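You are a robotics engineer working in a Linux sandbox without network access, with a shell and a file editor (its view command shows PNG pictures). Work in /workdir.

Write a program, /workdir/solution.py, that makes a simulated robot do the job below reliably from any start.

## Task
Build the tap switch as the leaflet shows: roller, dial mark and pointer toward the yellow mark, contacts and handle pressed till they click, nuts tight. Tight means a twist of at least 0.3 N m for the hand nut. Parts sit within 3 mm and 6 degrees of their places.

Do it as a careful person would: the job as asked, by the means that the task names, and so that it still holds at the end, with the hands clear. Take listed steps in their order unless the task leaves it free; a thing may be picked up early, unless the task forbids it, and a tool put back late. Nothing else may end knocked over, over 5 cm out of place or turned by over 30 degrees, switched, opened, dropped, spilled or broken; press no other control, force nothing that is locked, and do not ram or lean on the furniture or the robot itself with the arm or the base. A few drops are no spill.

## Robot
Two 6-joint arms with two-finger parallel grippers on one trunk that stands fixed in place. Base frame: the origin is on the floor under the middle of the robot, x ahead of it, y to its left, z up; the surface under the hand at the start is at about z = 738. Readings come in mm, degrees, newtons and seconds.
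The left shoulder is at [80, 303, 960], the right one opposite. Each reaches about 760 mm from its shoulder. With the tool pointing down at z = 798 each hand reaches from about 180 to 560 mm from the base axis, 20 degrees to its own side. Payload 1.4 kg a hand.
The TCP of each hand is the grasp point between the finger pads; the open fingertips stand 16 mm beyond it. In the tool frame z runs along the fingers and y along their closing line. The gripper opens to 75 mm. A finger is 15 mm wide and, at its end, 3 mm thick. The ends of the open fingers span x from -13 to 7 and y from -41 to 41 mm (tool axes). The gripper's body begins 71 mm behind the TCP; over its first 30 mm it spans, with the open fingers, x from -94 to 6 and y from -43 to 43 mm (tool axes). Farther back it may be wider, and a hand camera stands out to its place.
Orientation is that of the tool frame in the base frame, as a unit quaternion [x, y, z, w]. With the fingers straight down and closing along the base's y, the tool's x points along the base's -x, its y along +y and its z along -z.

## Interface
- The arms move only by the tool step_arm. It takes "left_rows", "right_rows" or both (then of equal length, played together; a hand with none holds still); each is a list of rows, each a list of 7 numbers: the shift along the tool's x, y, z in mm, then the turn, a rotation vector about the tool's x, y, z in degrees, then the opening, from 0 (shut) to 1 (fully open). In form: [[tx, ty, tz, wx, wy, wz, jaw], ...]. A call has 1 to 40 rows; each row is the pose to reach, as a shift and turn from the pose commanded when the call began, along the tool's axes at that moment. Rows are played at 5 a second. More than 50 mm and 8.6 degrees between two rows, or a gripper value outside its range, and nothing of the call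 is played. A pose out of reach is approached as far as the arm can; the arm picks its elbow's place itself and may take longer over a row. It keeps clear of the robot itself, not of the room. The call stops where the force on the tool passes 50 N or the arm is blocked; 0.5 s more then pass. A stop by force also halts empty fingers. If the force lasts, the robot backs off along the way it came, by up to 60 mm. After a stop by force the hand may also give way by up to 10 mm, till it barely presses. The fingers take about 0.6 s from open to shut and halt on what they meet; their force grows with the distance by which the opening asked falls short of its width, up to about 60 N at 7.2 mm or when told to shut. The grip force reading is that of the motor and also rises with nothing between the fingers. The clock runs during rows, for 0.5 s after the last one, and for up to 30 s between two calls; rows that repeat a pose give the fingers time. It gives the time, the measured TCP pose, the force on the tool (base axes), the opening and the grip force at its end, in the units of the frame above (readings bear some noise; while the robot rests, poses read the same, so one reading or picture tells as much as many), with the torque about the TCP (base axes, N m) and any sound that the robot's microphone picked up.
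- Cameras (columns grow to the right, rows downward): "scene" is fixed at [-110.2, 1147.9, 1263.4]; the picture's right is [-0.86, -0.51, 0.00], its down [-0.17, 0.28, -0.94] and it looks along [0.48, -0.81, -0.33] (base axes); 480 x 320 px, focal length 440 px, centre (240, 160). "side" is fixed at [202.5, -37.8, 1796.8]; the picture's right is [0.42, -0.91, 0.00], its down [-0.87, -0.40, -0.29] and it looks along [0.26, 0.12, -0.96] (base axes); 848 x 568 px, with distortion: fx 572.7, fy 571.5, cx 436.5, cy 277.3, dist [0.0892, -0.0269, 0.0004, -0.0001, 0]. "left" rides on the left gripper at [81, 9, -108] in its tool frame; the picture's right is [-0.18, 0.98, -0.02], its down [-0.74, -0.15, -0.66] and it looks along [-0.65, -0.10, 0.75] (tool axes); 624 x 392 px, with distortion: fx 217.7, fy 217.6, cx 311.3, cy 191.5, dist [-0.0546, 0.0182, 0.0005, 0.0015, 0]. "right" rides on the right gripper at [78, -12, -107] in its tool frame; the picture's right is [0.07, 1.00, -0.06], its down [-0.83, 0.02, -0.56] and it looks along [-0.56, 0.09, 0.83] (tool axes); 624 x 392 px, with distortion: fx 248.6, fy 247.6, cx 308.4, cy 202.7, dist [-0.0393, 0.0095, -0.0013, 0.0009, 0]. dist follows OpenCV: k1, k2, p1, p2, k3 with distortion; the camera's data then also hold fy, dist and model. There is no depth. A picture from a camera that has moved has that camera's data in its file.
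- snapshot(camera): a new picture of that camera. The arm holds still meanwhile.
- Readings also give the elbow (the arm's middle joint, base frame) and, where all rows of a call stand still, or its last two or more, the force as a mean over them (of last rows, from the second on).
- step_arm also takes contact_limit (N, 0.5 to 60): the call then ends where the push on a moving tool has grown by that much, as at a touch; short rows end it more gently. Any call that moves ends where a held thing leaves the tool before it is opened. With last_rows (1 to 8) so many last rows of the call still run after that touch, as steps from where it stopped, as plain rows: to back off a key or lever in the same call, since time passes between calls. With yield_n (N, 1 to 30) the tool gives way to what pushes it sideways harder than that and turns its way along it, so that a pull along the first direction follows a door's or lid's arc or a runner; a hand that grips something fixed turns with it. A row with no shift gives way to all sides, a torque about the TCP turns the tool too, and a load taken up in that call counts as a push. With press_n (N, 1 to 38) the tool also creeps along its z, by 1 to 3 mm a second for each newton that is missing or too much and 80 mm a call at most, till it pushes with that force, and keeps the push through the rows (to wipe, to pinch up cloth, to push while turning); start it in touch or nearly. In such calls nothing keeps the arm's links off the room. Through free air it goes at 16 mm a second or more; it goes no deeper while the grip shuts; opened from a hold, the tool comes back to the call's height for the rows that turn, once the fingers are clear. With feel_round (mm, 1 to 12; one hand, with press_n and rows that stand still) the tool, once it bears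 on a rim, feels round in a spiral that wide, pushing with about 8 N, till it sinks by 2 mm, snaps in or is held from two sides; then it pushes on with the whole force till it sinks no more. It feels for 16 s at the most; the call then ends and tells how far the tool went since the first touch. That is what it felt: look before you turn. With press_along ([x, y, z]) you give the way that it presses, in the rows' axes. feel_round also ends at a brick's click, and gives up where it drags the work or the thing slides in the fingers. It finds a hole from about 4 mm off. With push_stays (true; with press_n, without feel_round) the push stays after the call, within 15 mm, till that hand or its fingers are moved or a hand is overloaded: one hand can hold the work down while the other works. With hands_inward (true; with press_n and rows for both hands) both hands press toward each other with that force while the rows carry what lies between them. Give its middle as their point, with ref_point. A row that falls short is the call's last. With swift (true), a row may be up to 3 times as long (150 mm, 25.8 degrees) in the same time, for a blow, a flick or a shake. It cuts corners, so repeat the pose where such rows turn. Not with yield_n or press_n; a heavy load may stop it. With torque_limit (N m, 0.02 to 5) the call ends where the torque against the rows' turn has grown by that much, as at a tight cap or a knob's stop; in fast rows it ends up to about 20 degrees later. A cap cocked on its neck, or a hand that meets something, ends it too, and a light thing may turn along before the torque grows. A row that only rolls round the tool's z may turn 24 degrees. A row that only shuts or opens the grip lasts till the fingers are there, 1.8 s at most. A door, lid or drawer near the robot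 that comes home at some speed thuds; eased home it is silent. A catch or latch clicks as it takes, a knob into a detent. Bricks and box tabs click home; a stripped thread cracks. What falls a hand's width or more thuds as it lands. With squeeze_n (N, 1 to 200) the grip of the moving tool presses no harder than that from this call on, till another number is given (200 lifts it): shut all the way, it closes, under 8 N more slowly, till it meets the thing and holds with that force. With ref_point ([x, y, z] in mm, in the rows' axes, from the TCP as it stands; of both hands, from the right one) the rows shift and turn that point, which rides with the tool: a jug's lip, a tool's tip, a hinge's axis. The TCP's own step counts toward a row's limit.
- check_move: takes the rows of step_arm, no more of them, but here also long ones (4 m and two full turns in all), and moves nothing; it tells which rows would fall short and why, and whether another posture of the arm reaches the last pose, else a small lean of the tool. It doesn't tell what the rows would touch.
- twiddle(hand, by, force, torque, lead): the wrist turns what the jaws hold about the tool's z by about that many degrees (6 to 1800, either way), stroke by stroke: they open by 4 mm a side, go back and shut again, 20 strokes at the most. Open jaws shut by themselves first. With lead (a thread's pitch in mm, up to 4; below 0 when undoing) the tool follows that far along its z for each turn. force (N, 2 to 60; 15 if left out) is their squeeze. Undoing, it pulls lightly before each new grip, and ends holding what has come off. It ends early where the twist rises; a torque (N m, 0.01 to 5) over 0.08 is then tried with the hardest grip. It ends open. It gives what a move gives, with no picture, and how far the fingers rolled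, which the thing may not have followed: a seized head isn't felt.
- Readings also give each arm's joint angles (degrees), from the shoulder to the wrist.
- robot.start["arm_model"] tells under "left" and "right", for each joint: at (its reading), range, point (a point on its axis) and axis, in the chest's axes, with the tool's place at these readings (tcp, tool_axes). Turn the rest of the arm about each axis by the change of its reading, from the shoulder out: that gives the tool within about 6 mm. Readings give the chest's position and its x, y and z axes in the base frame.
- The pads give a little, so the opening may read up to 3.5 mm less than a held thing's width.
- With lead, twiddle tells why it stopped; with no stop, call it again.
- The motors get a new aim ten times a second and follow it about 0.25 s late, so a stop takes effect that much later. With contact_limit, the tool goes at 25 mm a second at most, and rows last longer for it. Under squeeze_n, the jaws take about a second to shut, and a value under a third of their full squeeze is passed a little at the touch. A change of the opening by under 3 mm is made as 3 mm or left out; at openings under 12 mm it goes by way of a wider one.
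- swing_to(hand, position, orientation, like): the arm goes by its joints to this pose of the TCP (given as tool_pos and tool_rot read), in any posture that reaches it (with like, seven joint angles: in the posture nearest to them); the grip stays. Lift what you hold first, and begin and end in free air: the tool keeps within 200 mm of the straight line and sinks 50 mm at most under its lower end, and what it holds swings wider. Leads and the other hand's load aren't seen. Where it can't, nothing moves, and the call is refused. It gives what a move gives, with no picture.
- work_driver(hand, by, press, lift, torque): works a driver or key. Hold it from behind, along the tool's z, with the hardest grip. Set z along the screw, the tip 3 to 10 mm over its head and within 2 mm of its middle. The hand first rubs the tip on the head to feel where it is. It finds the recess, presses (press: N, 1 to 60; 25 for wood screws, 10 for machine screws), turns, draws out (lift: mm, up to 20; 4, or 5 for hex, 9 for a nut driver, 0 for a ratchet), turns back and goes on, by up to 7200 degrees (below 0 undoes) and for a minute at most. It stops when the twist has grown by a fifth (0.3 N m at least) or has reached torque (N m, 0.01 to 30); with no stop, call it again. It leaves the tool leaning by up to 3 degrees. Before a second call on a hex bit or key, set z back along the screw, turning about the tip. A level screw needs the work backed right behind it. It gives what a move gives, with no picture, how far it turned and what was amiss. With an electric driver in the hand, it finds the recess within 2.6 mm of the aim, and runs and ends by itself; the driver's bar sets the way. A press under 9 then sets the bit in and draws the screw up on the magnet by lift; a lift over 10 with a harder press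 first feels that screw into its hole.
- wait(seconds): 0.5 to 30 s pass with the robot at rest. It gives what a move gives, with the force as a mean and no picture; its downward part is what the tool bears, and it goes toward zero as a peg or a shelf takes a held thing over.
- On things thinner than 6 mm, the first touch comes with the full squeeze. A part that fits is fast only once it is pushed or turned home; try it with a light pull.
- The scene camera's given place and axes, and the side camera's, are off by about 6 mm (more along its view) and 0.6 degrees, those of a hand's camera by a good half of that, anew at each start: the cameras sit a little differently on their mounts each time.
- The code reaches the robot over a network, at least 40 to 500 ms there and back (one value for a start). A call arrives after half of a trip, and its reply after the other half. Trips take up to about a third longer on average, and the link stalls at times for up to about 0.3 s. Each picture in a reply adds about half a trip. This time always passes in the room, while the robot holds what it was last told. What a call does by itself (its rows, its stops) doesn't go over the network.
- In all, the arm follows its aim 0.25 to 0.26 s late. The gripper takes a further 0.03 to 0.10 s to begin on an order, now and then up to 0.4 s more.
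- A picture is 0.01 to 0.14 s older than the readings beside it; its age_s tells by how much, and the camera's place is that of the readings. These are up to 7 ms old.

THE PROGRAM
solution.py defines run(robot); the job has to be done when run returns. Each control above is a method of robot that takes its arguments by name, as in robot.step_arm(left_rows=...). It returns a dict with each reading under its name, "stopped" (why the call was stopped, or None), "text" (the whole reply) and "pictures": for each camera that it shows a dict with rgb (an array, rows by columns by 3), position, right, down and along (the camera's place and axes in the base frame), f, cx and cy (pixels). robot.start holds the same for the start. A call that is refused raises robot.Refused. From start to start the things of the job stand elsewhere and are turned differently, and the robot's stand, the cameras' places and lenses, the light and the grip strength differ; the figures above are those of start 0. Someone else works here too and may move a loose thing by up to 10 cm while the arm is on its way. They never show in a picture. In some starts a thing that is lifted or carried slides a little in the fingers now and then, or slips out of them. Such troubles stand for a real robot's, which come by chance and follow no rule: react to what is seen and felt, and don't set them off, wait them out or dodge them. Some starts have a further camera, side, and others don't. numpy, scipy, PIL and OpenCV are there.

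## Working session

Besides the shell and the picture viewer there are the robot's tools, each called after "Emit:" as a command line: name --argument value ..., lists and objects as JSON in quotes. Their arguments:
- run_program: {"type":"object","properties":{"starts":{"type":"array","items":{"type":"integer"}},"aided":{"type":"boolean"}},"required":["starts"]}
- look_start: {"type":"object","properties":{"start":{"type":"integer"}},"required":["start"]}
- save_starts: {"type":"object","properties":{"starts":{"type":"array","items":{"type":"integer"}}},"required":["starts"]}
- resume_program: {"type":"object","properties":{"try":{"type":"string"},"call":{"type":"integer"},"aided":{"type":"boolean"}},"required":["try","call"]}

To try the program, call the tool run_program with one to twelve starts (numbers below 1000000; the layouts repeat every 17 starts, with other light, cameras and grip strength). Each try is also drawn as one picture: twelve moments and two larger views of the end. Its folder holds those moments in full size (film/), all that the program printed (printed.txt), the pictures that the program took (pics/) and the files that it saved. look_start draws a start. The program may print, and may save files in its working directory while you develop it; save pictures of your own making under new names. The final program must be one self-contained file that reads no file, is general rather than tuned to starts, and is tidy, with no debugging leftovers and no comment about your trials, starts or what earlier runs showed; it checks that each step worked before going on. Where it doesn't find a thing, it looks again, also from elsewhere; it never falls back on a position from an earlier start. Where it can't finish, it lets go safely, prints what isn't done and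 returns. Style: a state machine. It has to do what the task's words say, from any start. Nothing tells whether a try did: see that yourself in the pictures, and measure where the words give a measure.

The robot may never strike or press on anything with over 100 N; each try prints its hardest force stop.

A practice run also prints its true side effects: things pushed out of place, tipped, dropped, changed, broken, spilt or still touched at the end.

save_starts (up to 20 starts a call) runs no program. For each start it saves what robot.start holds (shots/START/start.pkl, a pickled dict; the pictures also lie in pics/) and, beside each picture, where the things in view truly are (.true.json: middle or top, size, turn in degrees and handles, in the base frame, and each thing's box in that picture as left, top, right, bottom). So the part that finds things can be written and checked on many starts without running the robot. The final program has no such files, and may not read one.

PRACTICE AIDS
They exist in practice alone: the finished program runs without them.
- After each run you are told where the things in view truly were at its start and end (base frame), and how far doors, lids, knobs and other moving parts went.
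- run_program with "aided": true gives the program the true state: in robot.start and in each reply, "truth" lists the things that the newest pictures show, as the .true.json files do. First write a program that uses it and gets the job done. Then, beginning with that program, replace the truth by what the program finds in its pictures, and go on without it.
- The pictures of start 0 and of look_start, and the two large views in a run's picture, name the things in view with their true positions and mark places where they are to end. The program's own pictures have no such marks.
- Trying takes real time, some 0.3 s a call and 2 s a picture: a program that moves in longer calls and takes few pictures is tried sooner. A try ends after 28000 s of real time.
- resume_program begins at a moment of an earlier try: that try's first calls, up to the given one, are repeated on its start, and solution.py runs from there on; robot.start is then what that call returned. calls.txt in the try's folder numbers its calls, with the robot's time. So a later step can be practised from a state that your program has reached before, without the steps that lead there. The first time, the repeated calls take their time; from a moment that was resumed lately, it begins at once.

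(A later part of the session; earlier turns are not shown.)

```bash
cd /workdir && wc -l src/*.py dev/*.py && cat src/a_geometry.py src/b_shapes.py
```

```text
   83 src/a_geometry.py
  106 src/b_shapes.py
   41 src/c_kinematics.py
  157 src/d_view.py
  154 src/e_arm.py
   77 src/g_scene.py
   12 dev/cam0.py
   43 dev/exh.py
   33 dev/exp1.py
   24 dev/exp2.py
   15 dev/exp3.py
   20 dev/exp4.py
   25 dev/exp5.py
   23 dev/exp6.py
   41 dev/exp7.py
   13 dev/gbase.py
    9 dev/gfing.py
   27 dev/gparts.py
   33 dev/kin.py
  101 dev/off.py
 1037 total
import itertools
from dataclasses import dataclass
from functools import lru_cache

import cv2
import numpy as np
from scipy.optimize import least_squares
from scipy.spatial import ConvexHull
from scipy.spatial.transform import Rotation

HANDS = ("left", "right")


# ---------------------------------------------------------------- poses (4 x 4, mm, degrees)

def rot(axis, degrees):
    """Turn about the x, y or z axis; an array of angles gives a stack of poses."""
    a = np.radians(degrees)
    i, j = {"x": (1, 2), "y": (2, 0), "z": (0, 1)}[axis]
    T = np.zeros(np.shape(a) + (4, 4)) + np.eye(4)
    T[..., i, i] = T[..., j, j] = np.cos(a)
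    T[..., j, i], T[..., i, j] = np.sin(a), -np.sin(a)
    return T


def shift(x=0.0, y=0.0, z=0.0):
    xyz = np.stack(np.broadcast_arrays(x, y, z), -1)
    T = np.zeros(xyz.shape[:-1] + (4, 4)) + np.eye(4)
    T[..., :3, 3] = xyz
    return T


def pose(position, R):
    T = np.eye(4)
    T[:3, :3], T[:3, 3] = R, position
    return T


def inverse(T):
    return np.linalg.inv(T)


def apply(T, points):
    """Points (n x 3) through one pose or a stack of poses."""
    return np.asarray(points, float) @ np.swapaxes(T[..., :3, :3], -1, -2) + T[..., None, :3, 3]


def point(T, p):
    return T[..., :3, :3] @ np.asarray(p, float) + T[..., :3, 3]


def nudged(T, d):
    """T shifted by d[:3] and turned about its own origin by the rotation vector d[3:]."""
    return pose(T[:3, 3] + d[:3], cv2.Rodrigues(np.radians(d[3:6]))[0] @ T[:3, :3])


def difference(A, B):
    """The d for which nudged(B, d) is A; also for stacks."""
    R = A[..., :3, :3] @ np.swapaxes(B[..., :3, :3], -1, -2)
    return np.concatenate([A[..., :3, 3] - B[..., :3, 3], Rotation.from_matrix(R).as_rotvec(degrees=True)], -1)


def heading(v):
    v = np.asarray(v)
    return np.degrees(np.arctan2(v[..., 1], v[..., 0]))


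def wrap(degrees, period=360.0):
    return (degrees + period / 2) % period - period / 2


def length(v):
    return np.linalg.norm(v, axis=-1)


def unit(v):
    return v / np.maximum(length(v), 1e-9)[..., None]



def between(A, B, count):
    """Poses in even steps from A (left out) to B."""
    return np.array([nudged(A, difference(B, A) * (i + 1) / count) for i in range(count)])

# ---------------------------------------------------------------- shapes

# How the inside of a contour differs from its outside, as weights on red, green and blue.
LIGHT, DARK, WARM, GOLD, ANY = range(5)
TONES = np.array([[1, 0, 0], [0, -1, 0], [1, 0, -1], [0.5, 0.5, -1], [0.33, 0.34, 0.33]], np.float32)


def circle(r, z, x=0.0, y=0.0, n=40):
    a = np.arange(n) * 2 * np.pi / n
    return np.column_stack([x + r * np.cos(a), y + r * np.sin(a), np.full(n, z)])


def flat(corners, z):
    return np.column_stack([corners, np.full(len(corners), z)]).astype(float)


def rectangle(x0, x1, y0, y1):
    return [(x0, y0), (x1, y0), (x1, y1), (x0, y1)]


class Solid:
    """A convex piece. Its outline is looked for in pictures if it has a tone."""

    def __init__(self, corners, tone=None, rough=None):
        self.corners, self.tone = np.asarray(corners, float), tone
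        self.planes = np.unique(ConvexHull(self.corners if rough is None else rough).equations.round(5), axis=0)
        self.middle = (self.corners.min(0) + self.corners.max(0)) / 2
        self.radius = length(self.corners - self.middle).max()

    def skin(self, step):
        """Points about a step apart on the surface."""
        n = int(4 * self.radius / step) + 1
        mix = np.array([(i, j, n - i - j) for i in range(n + 1) for j in range(n + 1 - i)]) / n
        points = np.vstack([self.corners, *(mix @ self.corners[ConvexHull(self.corners).simplices])])
        return points[np.unique(np.round(points / step), axis=0, return_index=True)[1]]

    def hides(self, points, eye, margin):
        """Whether the lines from the points to the eye pass through the piece, grown by the margin."""
        at = points @ self.planes[:, :3].T + self.planes[:, 3] - margin
        rate = (eye - points) @ self.planes[:, :3].T + 1e-9
        enter = np.where(rate < 0, -at / rate, 0).max(1)
        leave = np.where(rate > 0, -at / rate, 1).min(1)
        return np.maximum(enter, 0) < np.minimum(leave, 1)

    def silhouette(self, eye):
        """The corners that outline the piece, counter-clockwise as the eye sees them."""
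        w = unit(eye - self.middle)
        u = unit(np.cross([0.36, 0.8, 0.48], w))
        rays = (self.corners - eye) @ np.array([u, np.cross(w, u), -w]).T
        seen = (1000 * rays[:, :2] / np.maximum(rays[:, 2:], 1)).astype(np.float32)
        return self.corners[cv2.convexHull(seen, returnPoints=False)[:, 0]]


def turned(profile, tone=None, x=0.0, y=0.0):
    """A round piece from (radius, height) pairs."""
    fine, rough = (np.vstack([circle(r, z, x, y, n) for r, z in profile]) for n in (40, 14))
    return Solid(fine, tone, rough)


def prism(corners, z0, z1, tone=None):
    return Solid(np.vstack([flat(corners, z0), flat(corners, z1)]), tone)


def along_loop(loop, step):
    """Evenly spaced points of a closed line, and its direction at each."""
    sides = np.roll(loop, -1, 0) - loop
    ends = np.cumsum(length(sides))
    count = max(6, int(ends[-1] / step))
    way = (np.arange(count) + 0.5) * ends[-1] / count
    i = np.searchsorted(ends, way)
    tangents = unit(sides[i])
    return loop[i] + sides[i] - tangents * (ends[i] - way)[:, None], tangents


class Shape:
    """Convex pieces, and marks on their level faces as (loop, tone, side): side 1 faces up, -1 down."""

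    def __init__(self, solids, marks=()):
        self.solids, self.marks = list(solids), list(marks)
        self.corners = np.vstack([s.corners for s in self.solids])
        self.middle = (self.corners.min(0) + self.corners.max(0)) / 2
        self.radius = length(self.corners - self.middle).max()

    def hides(self, points, eye, margin):
        return np.any([s.hides(points, eye, margin) for s in self.solids], 0)

    def contours(self, eye, step):
        """Points, directions and tones of the contours that the eye can see."""
        loops = [(s.silhouette(eye), s.tone, i) for i, s in enumerate(self.solids) if s.tone is not None]
        loops += [(loop[::side], tone, -1) for loop, tone, side in self.marks
                  if side * unit(eye - loop[0])[2] > 0.2]
        samples = [along_loop(loop, step) for loop, _, _ in loops]
        points, tangents = (np.vstack(column) for column in zip(*samples))
        counts = [len(p) for p, _ in samples]
        tones, owner = (np.repeat([loop[k] for loop in loops], counts) for k in (1, 2))
        lifted = points + 0.6 * unit(eye - points)
        seen = np.ones(len(points), bool)
        for i, solid in enumerate(self.solids):
            near = length(np.cross(unit(points - eye), solid.middle - eye)) < solid.radius
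            near = np.flatnonzero(near & seen & (owner != i))
            alike = (tones[near] == solid.tone) & (owner[near] >= 0)
            start = np.where(alike[:, None], 2 * points[near] - eye, lifted[near])
            seen[near] = ~solid.hides(start, eye, 0.0)
        return points[seen], tangents[seen], tones[seen]
```

```bash
cd /workdir && cat src/c_kinematics.py src/d_view.py
```

```text
# ---------------------------------------------------------------- kinematics

DOWN = rot("y", 180)
JOINT_AXES = "zyyyzx"
LINKS = [shift(20) @ rot("y", -90), shift(264), shift(245, 0, 60), shift(74), shift(), shift(166.3, 0, -44) @ rot("y", 90)]
JOINT_LOW = np.array([-145.0, -88, 16, -88, -88, -118])
JOINT_HIGH = np.array([145.0, 118, 175, 88, 88, 118])
STIFFNESS = np.array([80.0, 80, 80, 40, 10, 10]) * 1000 * np.pi / 180  # N mm per degree


def chain(root, joints):
    """The frames of the six joints and of the tool."""
    frames = [root + np.zeros(np.shape(joints)[:-1] + (4, 4))]
    for i, (axis, link) in enumerate(zip(JOINT_AXES, LINKS)):
        frames.append(frames[-1] @ rot(axis, np.asarray(joints)[..., i]) @ link)
    return frames


def levers(frames, p):
    """Torque on each joint (N mm) from one newton at the point p."""
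    axes = np.array([frame[:3, "xyz".index(axis)] for frame, axis in zip(frames, JOINT_AXES)])
    return np.cross(axes, p - np.array(frames)[:6, :3, 3])


def solve_joints(root, T):
    """Joint angles for tool poses; for a pose that is too far the elbow comes out straight."""
    T = inverse(root) @ T
    wrist = point(T, (-44, 0, -166.3))
    azimuth = heading(wrist)
    local = rot("z", -azimuth) @ T
    z = local[..., :3, 2]
    yaw, pitch = np.degrees(np.arcsin(np.clip(z[..., 1], -1, 1))), np.arctan2(-z[..., 2], z[..., 0])
    roll = heading((rot("z", -yaw) @ rot("y", -np.degrees(pitch)) @ local)[..., 1:3, 1])
    out, up = length(wrist[..., :2]) - 20 - 74 * np.cos(pitch), wrist[..., 2] + 74 * np.sin(pitch)
    upper, fore, crank = 264, np.hypot(245, 60), np.arctan2(60, 245)
    bend = np.arccos(np.clip((out ** 2 + up ** 2 - upper ** 2 - fore ** 2) / (2 * upper * fore), -1, 1))
    shoulder = np.arctan2(out, up) - np.arctan2(fore * np.sin(bend), upper + fore * np.cos(bend))
    elbow = bend + crank
    return np.stack([azimuth, *np.degrees([shoulder, elbow, pitch + np.pi / 2 - shoulder - elbow]), yaw, roll], -1)

# ---------------------------------------------------------------- pictures

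class View:
    """A picture, with its colours scaled so that the table is white, and the pose of its camera."""

    def __init__(self, picture):
        self.rgb = picture["rgb"].astype(np.float32)
        self.size = np.array(self.rgb.shape[1::-1])
        self.focal = np.array([picture["f"], picture.get("fy", picture["f"])])
        self.centre = np.array([picture["cx"], picture["cy"]]) - 0.5
        self.dist = np.array(picture.get("dist", np.zeros(5)), float)
        axes = np.array([picture["right"], picture["down"], picture["along"]]).T
        self.pose = pose(picture["position"], Rotation.from_matrix(axes).as_matrix())
        self.free = np.ones(self.rgb.shape[:2], np.uint8)

    def project(self, points):
        """Pixels of points in the camera's frame."""
        depth = np.maximum(points[..., 2], 0.4 * length(points[..., :2]) + 1e-6)
        x, y = points[..., 0] / depth, points[..., 1] / depth
        k1, k2, p1, p2, k3 = self.dist
        r = x * x + y * y
        gain = 1 + r * (k1 + r * (k2 + r * k3))
        bent = [x * gain + 2 * p1 * x * y + p2 * (r + 2 * x * x), y * gain + p1 * (r + 2 * y * y) + 2 * p2 * x * y]
        return np.stack(bent, -1) * self.focal + self.centre

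    def pixels(self, points):
        return self.project(apply(inverse(self.pose), points))

    def on_level(self, pixels, z):
        """Where the rays of the pixels meet the level z."""
        ideal = (np.asarray(pixels, float).reshape(-1, 1, 2) - self.centre) / self.focal
        rays = flat(cv2.undistortPoints(ideal, np.eye(3), self.dist)[:, 0], 1) @ self.pose[:3, :3].T
        return self.pose[:3, 3] + rays * ((z - self.pose[2, 3]) / np.minimum(rays[:, 2], -1e-3))[:, None]

    def shows(self, pixels):
        inside = np.all((pixels > 2) & (pixels < self.size - 3), -1)
        u, v = np.moveaxis(np.clip(np.round(pixels), 0, self.size - 1).astype(int), -1, 0)
        return inside & (self.free[v, u] > 0)

    def stencil(self, shape, T, grow):
        """The pixels that a shape covers."""
        mask, T = np.zeros_like(self.free), inverse(self.pose) @ T
        eye = inverse(T)[:3, 3]
        for solid in shape.solids:
            if point(T, solid.middle)[2] > 0:
                outline = self.project(apply(T, along_loop(solid.silhouette(eye), 2.0)[0]))
                cv2.fillPoly(mask, [np.round(outline).astype(np.int32)], 1)
        return cv2.dilate(mask, cv2.getStructuringElement(cv2.MORPH_ELLIPSE, (2 * grow + 1,) * 2))

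    def balance(self, table):
        grid = np.mgrid[4:self.size[0]:8, 4:self.size[1]:8].reshape(2, -1).T
        grid = grid[self.shows(grid)]
        x, y, _ = self.on_level(grid, table).T
        on_table = (x > 200) & (x < 680) & (abs(y) < 470)
        grid = grid[on_table] if on_table.sum() > 50 else grid
        colours = self.rgb[grid[:, 1], grid[:, 0]]
        order = np.argsort(colours.min(1))
        self.rgb /= np.maximum(np.median(colours[order[len(order) // 2:len(order) * 9 // 10]], 0), 20)

    def sample(self, pixels):
        grid = pixels.astype(np.float32).reshape(len(pixels), -1, 2)
        colours = cv2.remap(self.rgb, grid, None, cv2.INTER_LINEAR, borderMode=cv2.BORDER_REPLICATE)
        return colours.reshape(pixels.shape[:-1] + (3,))


class Outline:
    """The contours of a shape as they should appear in a view, less what the screens (shape, pose) hide."""

    def __init__(self, view, shape, T, screens=(), spacing=2.5):
        self.view = view
        eye = point(inverse(T), view.pose[:3, 3])
        points, tangents, tones = shape.contours(eye, spacing * length(eye - shape.middle) / view.focal[0])
        seen = view.shows(view.pixels(apply(T, points)))
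        for screen, S in screens:
            back = inverse(S)
            seen[seen] = ~screen.hides(apply(back @ T, points[seen]), point(back, view.pose[:3, 3]), 1.2)
        self.share = seen.mean()
        self.points, self.tangents, self.tones = points[seen], tangents[seen], tones[seen]
        self.place(T)

    def place(self, T):
        self.pixels = self.view.pixels(apply(T, self.points))
        way = unit(self.view.pixels(apply(T, self.points + 0.1 * self.tangents)) - self.pixels)
        self.normals = np.column_stack([-way[:, 1], way[:, 0]])

    def edges(self, reach):
        """For each point, how far outward its edge lies in the picture and how clear it is (0 to 1)."""
        steps = np.arange(-reach - 1.5, reach + 1.6, 0.5)
        line = self.pixels[:, None] + steps[:, None] * self.normals[:, None]
        aside = 0.8 * self.normals[:, None, ::-1] * [1, -1]
        colours = (self.view.sample(line + aside) + self.view.sample(line - aside)) / 2
        values = np.einsum("nsc,nc->ns", colours, TONES[self.tones])
        drop = (values[:, :-4] + values[:, 1:-3] - values[:, 3:-1] - values[:, 4:]) / 1.5
        drop = np.where((self.tones == ANY)[:, None], abs(drop), drop)
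        before, at, after = drop[:, :-2], drop[:, 1:-1], drop[:, 2:]
        steps = steps[3:-3]
        peaks = np.where((at >= before) & (at > after), np.maximum(at, 0), 0)
        best = np.argmax(np.sqrt(peaks) * np.exp(-0.5 * (steps / reach) ** 2), 1)
        before, at, after, peak = (a[np.arange(len(best)), best] for a in (before, at, after, peaks))
        fine = np.clip(0.25 * (before - after) / np.minimum(before - 2 * at + after, -1e-6), -0.25, 0.25)
        return steps[best] + fine, peak ** 2 / (peak ** 2 + 0.05 ** 2)

    def best_slide(self, reach):
        """The slide across the picture with which the contours meet the most edges, and that share."""
        pick = slice(None, None, 1 + len(self.pixels) // 150)
        steps = np.arange(-reach, reach + 1, 1 if reach < 6 else 2)
        slides = np.stack(np.meshgrid(steps, steps), -1).reshape(-1, 2)
        spots, normals, tones = self.pixels[pick] + slides[:, None], self.normals[pick], self.tones[pick]
        across, along = (np.einsum("snc,nc->sn", self.view.sample(spots - d) - self.view.sample(spots + d), TONES[tones])
                         for d in (1.5 * normals, 1.5 * normals[:, ::-1] * [1, -1]))
        across = np.where(tones == ANY, abs(across), np.maximum(across, 0))
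        scores = (across / (across + abs(along) + 0.06) * self.view.shows(spots)).mean(1)
        best = np.argmax(scores * (1 - 0.05 * (length(slides) / max(reach, 1)) ** 2))
        return slides[best], scores[best]


@dataclass
class Fit:
    pose: np.ndarray
    doubt: np.ndarray  # covariance of a nudge to the pose
    score: float = 0.0  # share of the visible contours that were found
    share: float = 0.0  # share of the contours that are visible


def spread(*deviations):
    return np.diag(np.square(deviations)).astype(float)


def fit(view, shape, T, doubt, screens=(), slide=0, reaches=(4, 2.5, 1.5)):
    """Nudges a pose, as far as the doubt allows, till the shape's contours lie on the picture's edges."""
    camera = inverse(view.pose)
    prior = np.eye(6 + len(TONES)) / 0.25 ** 2
    prior[:6, :6] = inverse(doubt)
    values = np.zeros(len(prior))  # the nudge, then the pixels by which each tone's contours swell

    def rates(outline):
        moved = np.array([camera @ nudged(T, values[:6] + d) for d in 0.01 * np.eye(6)])
        return np.moveaxis(view.project(apply(moved, outline.points)) - outline.pixels, 0, -1) / 0.01

    for reach in (0,) * bool(slide) + tuple(reaches):
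        outline = Outline(view, shape, nudged(T, values), screens)
        if len(outline.points) < 8:
            return Fit(T, doubt)
        if not reach:
            A, b = rates(outline).reshape(-1, 6), np.tile(outline.best_slide(slide)[0], len(outline.points))
            values[:6] = np.linalg.solve(A.T @ A + prior[:6, :6] * len(b) / 8, A.T @ b)
        for _ in range(3 * bool(reach)):
            outline.place(nudged(T, values))
            offsets, clear = outline.edges(reach)
            offsets -= values[6 + outline.tones]
            A = np.column_stack([np.einsum("nk,nkv->nv", outline.normals, rates(outline)),
                                 np.eye(len(TONES))[outline.tones]])
            weights = clear / (1 + (offsets / (0.55 * reach)) ** 2) ** 2 / (0.6 * reach) ** 2
            covariance = inverse(A.T @ (A * weights[:, None]) + prior)
            values += covariance @ (A.T @ (weights * offsets) - prior @ values)
    return Fit(nudged(T, values), covariance[:6, :6], float(np.mean(clear * (abs(offsets) < 1))), outline.share)
```

```bash
cd /workdir && cat src/e_arm.py src/g_scene.py
```

```text
# ---------------------------------------------------------------- an arm

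FULL_OPENING = 75.0
PINCH = np.array([0.0, 0.0, 11.0])  # where the pads hold, in the tool's frame
FRICTION_LAG = np.array([0.1, 0.28, 0.08, 0.1, 0.12, 0.12])  # degrees by which a moving joint trails
# How far the mount, the joints and the tool tend to be, and may be, from where the motors reckon them.
ERROR_MEAN = np.r_[0, 0, 0, 0, -0.9, 0, 0, 1.4, 0, 0, 0, 0, 1, 0, -1, 0, 0, 0]
ERROR_SPREAD = np.r_[10, 10, 6, 0.6, 0.6, 0.6, 0.3, 0.7, 0.7, 3, 2, 2.5, 1, 1, 2.5, 0.25, 0.25, 0.25]


class Setback(Exception):
    """A step did not work and has to be planned anew."""


@lru_cache(64)
def gripper(width):
    heel, knuckle, root = (-67.9, 2.1, -58), (5.8, 7.5, -12.5), (6.1, 2.1, -53.4)
    tip = [(5.6, 0.1, 14.5), (-7, 0.1, 14.3), (5.6, 2.8, 14.5), knuckle, root, heel]
    back = [(5.8, 1, -12.5), knuckle, (6.1, 24.4, -53.4), root, (-30, 6, -58)]
    fingers = [Solid((np.array(piece) + (0, width / 2, 0)) * (1, side, 1), DARK)
               for side in (1, -1) for piece in (tip, back)]
    span = max(width / 2 + 28, 45)
    return Shape(fingers + [prism(rectangle(-30, 9, -span, span), -75, -51),
                            prism(rectangle(-94, 8, -span, span), -101, -62),
                            turned([(32, -101), (32, -140)], x=-44)])


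class Arm:
    """An arm with its camera. Poses are true ones; `errors` tells how the motors' readings differ from them."""

    def __init__(self, robot, hand):
        self.robot, self.hand, self.side = robot, hand, 1 if hand == "left" else -1
        self.mount = shift(*robot.start["chest position"]) @ shift(60, 300 * self.side)
        self.errors = ERROR_MEAN
        self.take(robot.start)
        self.aim, self.jaw = self.reading, FULL_OPENING
        self.eye = inverse(self.reading) @ View(robot.start["pictures"][hand]).pose

    def take(self, reply):
        q, side = reply[f"{self.hand}_joint angles"], self.side
        self.joints = np.array([-side * q[0], q[1], q[3], q[4], side * (q[5] - 90), -side * q[6]])
        turn = Rotation.from_quat(reply[f"{self.hand}_tool_rot"]).as_matrix()
        self.reading = pose(reply[f"{self.hand}_tool_pos"], turn)
        self.rounding = inverse(chain(self.mount, self.joints)[-1]) @ self.reading
        self.width = reply[f"{self.hand}_width"]
        return reply

    def forward(self, joints, errors):
        return chain(nudged(self.mount, errors[:6]), joints + errors[6:12])[-1] @ nudged(np.eye(4), errors[12:])

    @property
    def pose(self):
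        return self.forward(self.joints, self.errors) @ self.rounding

    def solve(self, T):
        """Motor angles for tool poses, and how many degrees they keep from their limits (below 0: out of reach)."""
        flange = T @ inverse(nudged(np.eye(4), self.errors[12:]))
        true = solve_joints(nudged(self.mount, self.errors[:6]), flange)
        joints = true - self.errors[6:12]
        return joints, np.minimum(np.minimum(true, joints) - JOINT_LOW, JOINT_HIGH - joints).min(-1)

    @lru_cache(16)
    def cloud(self, width):
        """Points on the gripper and its camera."""
        camera = Solid(self.eye[:3, 3] + 25 * unit(np.array(list(itertools.product((-1, 0, 1), repeat=3)))))
        return np.vstack([solid.skin(9 if solid.tone else 14) for solid in gripper(width).solids[:-1] + [camera]])

    def play(self, aims, **options):
        """Commands poses, as the motors reckon them, one row each; steps that are too long are divided."""
        rows = [self.aim]
        for aim in aims:
            step = difference(aim, rows[-1])
            rows += list(between(rows[-1], aim, int(max(length(step[:3]) / 48, length(step[3:]) / 8.4)) + 1))
        for i in range(1, len(rows), 40):
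            batch = np.array(rows[i:i + 40])
            steps = difference(inverse(self.aim) @ batch, np.eye(4))
            table = np.column_stack([steps, np.full(len(steps), self.jaw / FULL_OPENING)]).round(4).tolist()
            reply = self.take(self.robot.step_arm(**{f"{self.hand}_rows": table}, **options))
            self.aim = self.reading if reply["stopped"] else batch[-1]
            if reply["stopped"]:
                break
        return reply

    def follow(self, poses, force=(0, 0, 0), trim=0.0, **options):
        """Moves through poses, leading the soft joints so that the tool also exerts the force (N)."""
        targets = self.solve(np.array(poses))[0]
        aims, before, lead = [], self.joints, np.zeros(6)
        for joints, push in zip(targets, np.broadcast_to(force, (len(targets), 3))):
            frames = chain(self.mount, joints)
            lead = np.clip(lead + 2 * (joints - before), -FRICTION_LAG, FRICTION_LAG)
            aims.append(joints + lead + trim + levers(frames, point(frames[-1], PINCH)) @ push / STIFFNESS)
            before = joints
        return self.play(chain(self.mount, np.clip(aims, JOINT_LOW, JOINT_HIGH))[-1], **options)

    def line(self, T, speed=100, **options):
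        """Moves straight to a pose at so many mm a second."""
        count = int(length(T[:3, 3] - self.pose[:3, 3]) * 5 / speed) + 1
        return self.follow([*between(self.pose, T, count), T], **options)

    def travel(self, T, relief, load=(), clearance=22):
        """Moves to a pose, rising only as far as the things on the way demand. The load is points on the tool."""
        start, end = self.solve(self.pose)[0], self.solve(T)[0]
        count = int(max(abs(end - start).max() / 7, length(T[:3, 3] - self.pose[:3, 3]) / 35)) + 2
        way = self.forward(np.linspace(start, end, count), self.errors)
        cloud = np.vstack([self.cloud(round(max(self.jaw, self.width))), np.reshape(load, (-1, 3))])
        needed = np.pad(np.maximum(clearance - relief.gap(apply(way, cloud), 20), 0), 1, "edge")
        way = shift(z=np.max([needed[:-2], needed[1:-1], needed[2:]], 0)) @ way
        up, down = (int(length(A[:3, 3] - B[:3, 3]) / 22) + 1 for A, B in ((self.pose, way[0]), (way[-1], T)))
        reply = self.follow([*between(self.pose, way[0], up), *way, *between(way[-1], T, down + 1), T])
        if reply["stopped"]:
            raise Setback(f"the {self.hand} arm was stopped: {reply['stopped']}")

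    def settle(self, T, tolerance, tries=4):
        """Corrects what friction has left between the tool and a pose."""
        trim = np.zeros(6)
        for _ in range(tries):
            if length((T[:3, 3] - self.pose[:3, 3]) / tolerance) < 1:
                break
            trim += 0.5 * (self.solve(T)[0] - self.solve(self.pose)[0])
            self.follow([T], trim=np.clip(trim, -1.5, 1.5))

    def swing(self, T):
        """Commands a nearby pose outright, so that the aim is known again after the robot has moved by itself."""
        aim = chain(self.mount, self.solve(T)[0])[-1]
        turn = Rotation.from_matrix(aim[:3, :3]).as_quat()
        try:
            self.take(self.robot.swing_to(hand=self.hand, position=aim[:3, 3].tolist(), orientation=turn.tolist()))
            self.aim = aim
        except self.robot.Refused:
            self.aim = self.reading

    def grip(self, opening, **options):
        self.jaw = min(opening, FULL_OPENING)
        return self.play([self.aim] * 2, **options)

    def look(self, table):
        view = View(self.robot.snapshot(camera=self.hand)["pictures"][self.hand])
        view.arm, view.joints, view.rounding = self, self.joints, self.rounding
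        view.pose = self.pose @ self.eye
        view.free = 1 - view.stencil(gripper(round(self.width)), self.pose, 2)
        view.balance(table)
        return view

    def find_eye(self, table):
        """Finds the camera's true place on the hand from the fingers' outline."""
        self.grip(50)
        view = self.look(table)
        view.free[:] = 1
        found = fit(view, gripper(self.width), self.pose, spread(4, 4, 4, 0.35, 0.35, 0.35), (), 22, (6, 4, 2.5, 1.5))
        if found.score > 0.6:
            self.eye = inverse(found.pose) @ view.pose
        return found.score > 0.6


# ---------------------------------------------------------------- the scene

BASE_HEIGHT = 27.5
TRUNK = flat(rectangle(60, 135, -600, 600), 900)


class Calibration:
    """Finds the arms' errors, the parts' scale and the table's height from sightings of the base."""

    def __init__(self, arms):
        self.arms, self.sightings = arms, []
        self.scale, self.table = 1.0, 738.0
        self.stands = []  # x, y and turn of the base, for each place that it has stood at

    @property
    def base(self):
        x, y, turn = self.stands[-1]
        return shift(x, y, self.table + BASE_HEIGHT * self.scale) @ rot("z", turn)

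    def add(self, view, found):
        seen = inverse(view.pose) @ found.pose
        seen[:3, 3] /= self.scale
        weight = np.linalg.cholesky(inverse(4 * found.doubt + spread(0.5, 0.5, 0.5, 0.15, 0.15, 0.15))).T
        self.sightings.append((view.arm, view.joints, view.rounding, seen, weight, len(self.stands) - 1))

    def solve(self):
        groups = [[np.array(column) for column in zip(*[s[1:] for s in self.sightings if s[0] is arm])]
                  for arm in self.arms]

        def misfit(x):
            errors, (scale, table), stands = x[:36].reshape(2, -1), x[36:38], x[38:].reshape(-1, 3)
            bases = shift(stands[:, 0], stands[:, 1], table + BASE_HEIGHT * scale / 100) @ rot("z", stands[:, 2])
            parts = [((errors - ERROR_MEAN) / ERROR_SPREAD).ravel(), [(scale - 100) / 5, (table - 738) / 8]]
            for arm, own, group in zip(self.arms, errors, groups):
                if group:
                    joints, rounding, seen, weight, stand = group
                    seen = seen.copy()
                    seen[:, :3, 3] *= scale / 100
                    off = difference(arm.forward(joints, own) @ rounding @ arm.eye @ seen, bases[stand])
                    off = np.einsum("nij,nj->ni", weight, off)
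                    parts.append((off / (1 + (length(off)[:, None] / 5) ** 2) ** 0.25).ravel())
            return np.concatenate(parts)

        start = np.r_[self.arms[0].errors, self.arms[1].errors, 100 * self.scale, self.table, np.ravel(self.stands)]
        x = least_squares(misfit, start, ftol=1e-5, max_nfev=30).x
        self.arms[0].errors, self.arms[1].errors = x[:36].reshape(2, -1)
        self.scale, self.table, self.stands = x[36] / 100, x[37], list(x[38:].reshape(-1, 3))


class Relief:
    """The heights of the table and of the things (shape, pose) on it, in cells of 2 mm."""
    CELL, CORNER, SIZE = 2.0, np.array([60, -700]), np.array([440, 700])

    def __init__(self, table, things):
        self.table, self.maps = table, {0: np.full(self.SIZE, table, np.float32)}
        pieces = [apply(T, solid.corners) for shape, T in things for solid in shape.solids]
        for corners in sorted(pieces + [TRUNK], key=lambda corners: corners[:, 2].max()):
            cv2.fillConvexPoly(self.maps[0], cv2.convexHull(self.cells(corners)[:, ::-1].copy()), corners[:, 2].max())

    def cells(self, points):
        return np.clip(np.round((points[..., :2] - self.CORNER) / self.CELL), 0, self.SIZE - 1).astype(np.int32)

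    def gap(self, points, margin):
        """How far the points of each set stay above everything within the margin around them."""
        if margin not in self.maps:
            disc = cv2.getStructuringElement(cv2.MORPH_ELLIPSE, (2 * round(margin / self.CELL) + 1,) * 2)
            self.maps[margin] = cv2.dilate(self.maps[0], disc)
        cells = self.cells(points)
        return (points[..., 2] - self.maps[margin][cells[..., 0], cells[..., 1]]).min(-1)

    def room(self, points):
        """How far each point is from the nearest thing, seen from above."""
        distances = cv2.distanceTransform(np.uint8(self.maps[0] < self.table + 1), cv2.DIST_L2, 5) * self.CELL
        cells = self.cells(points)
        return distances[cells[..., 0], cells[..., 1]]
```

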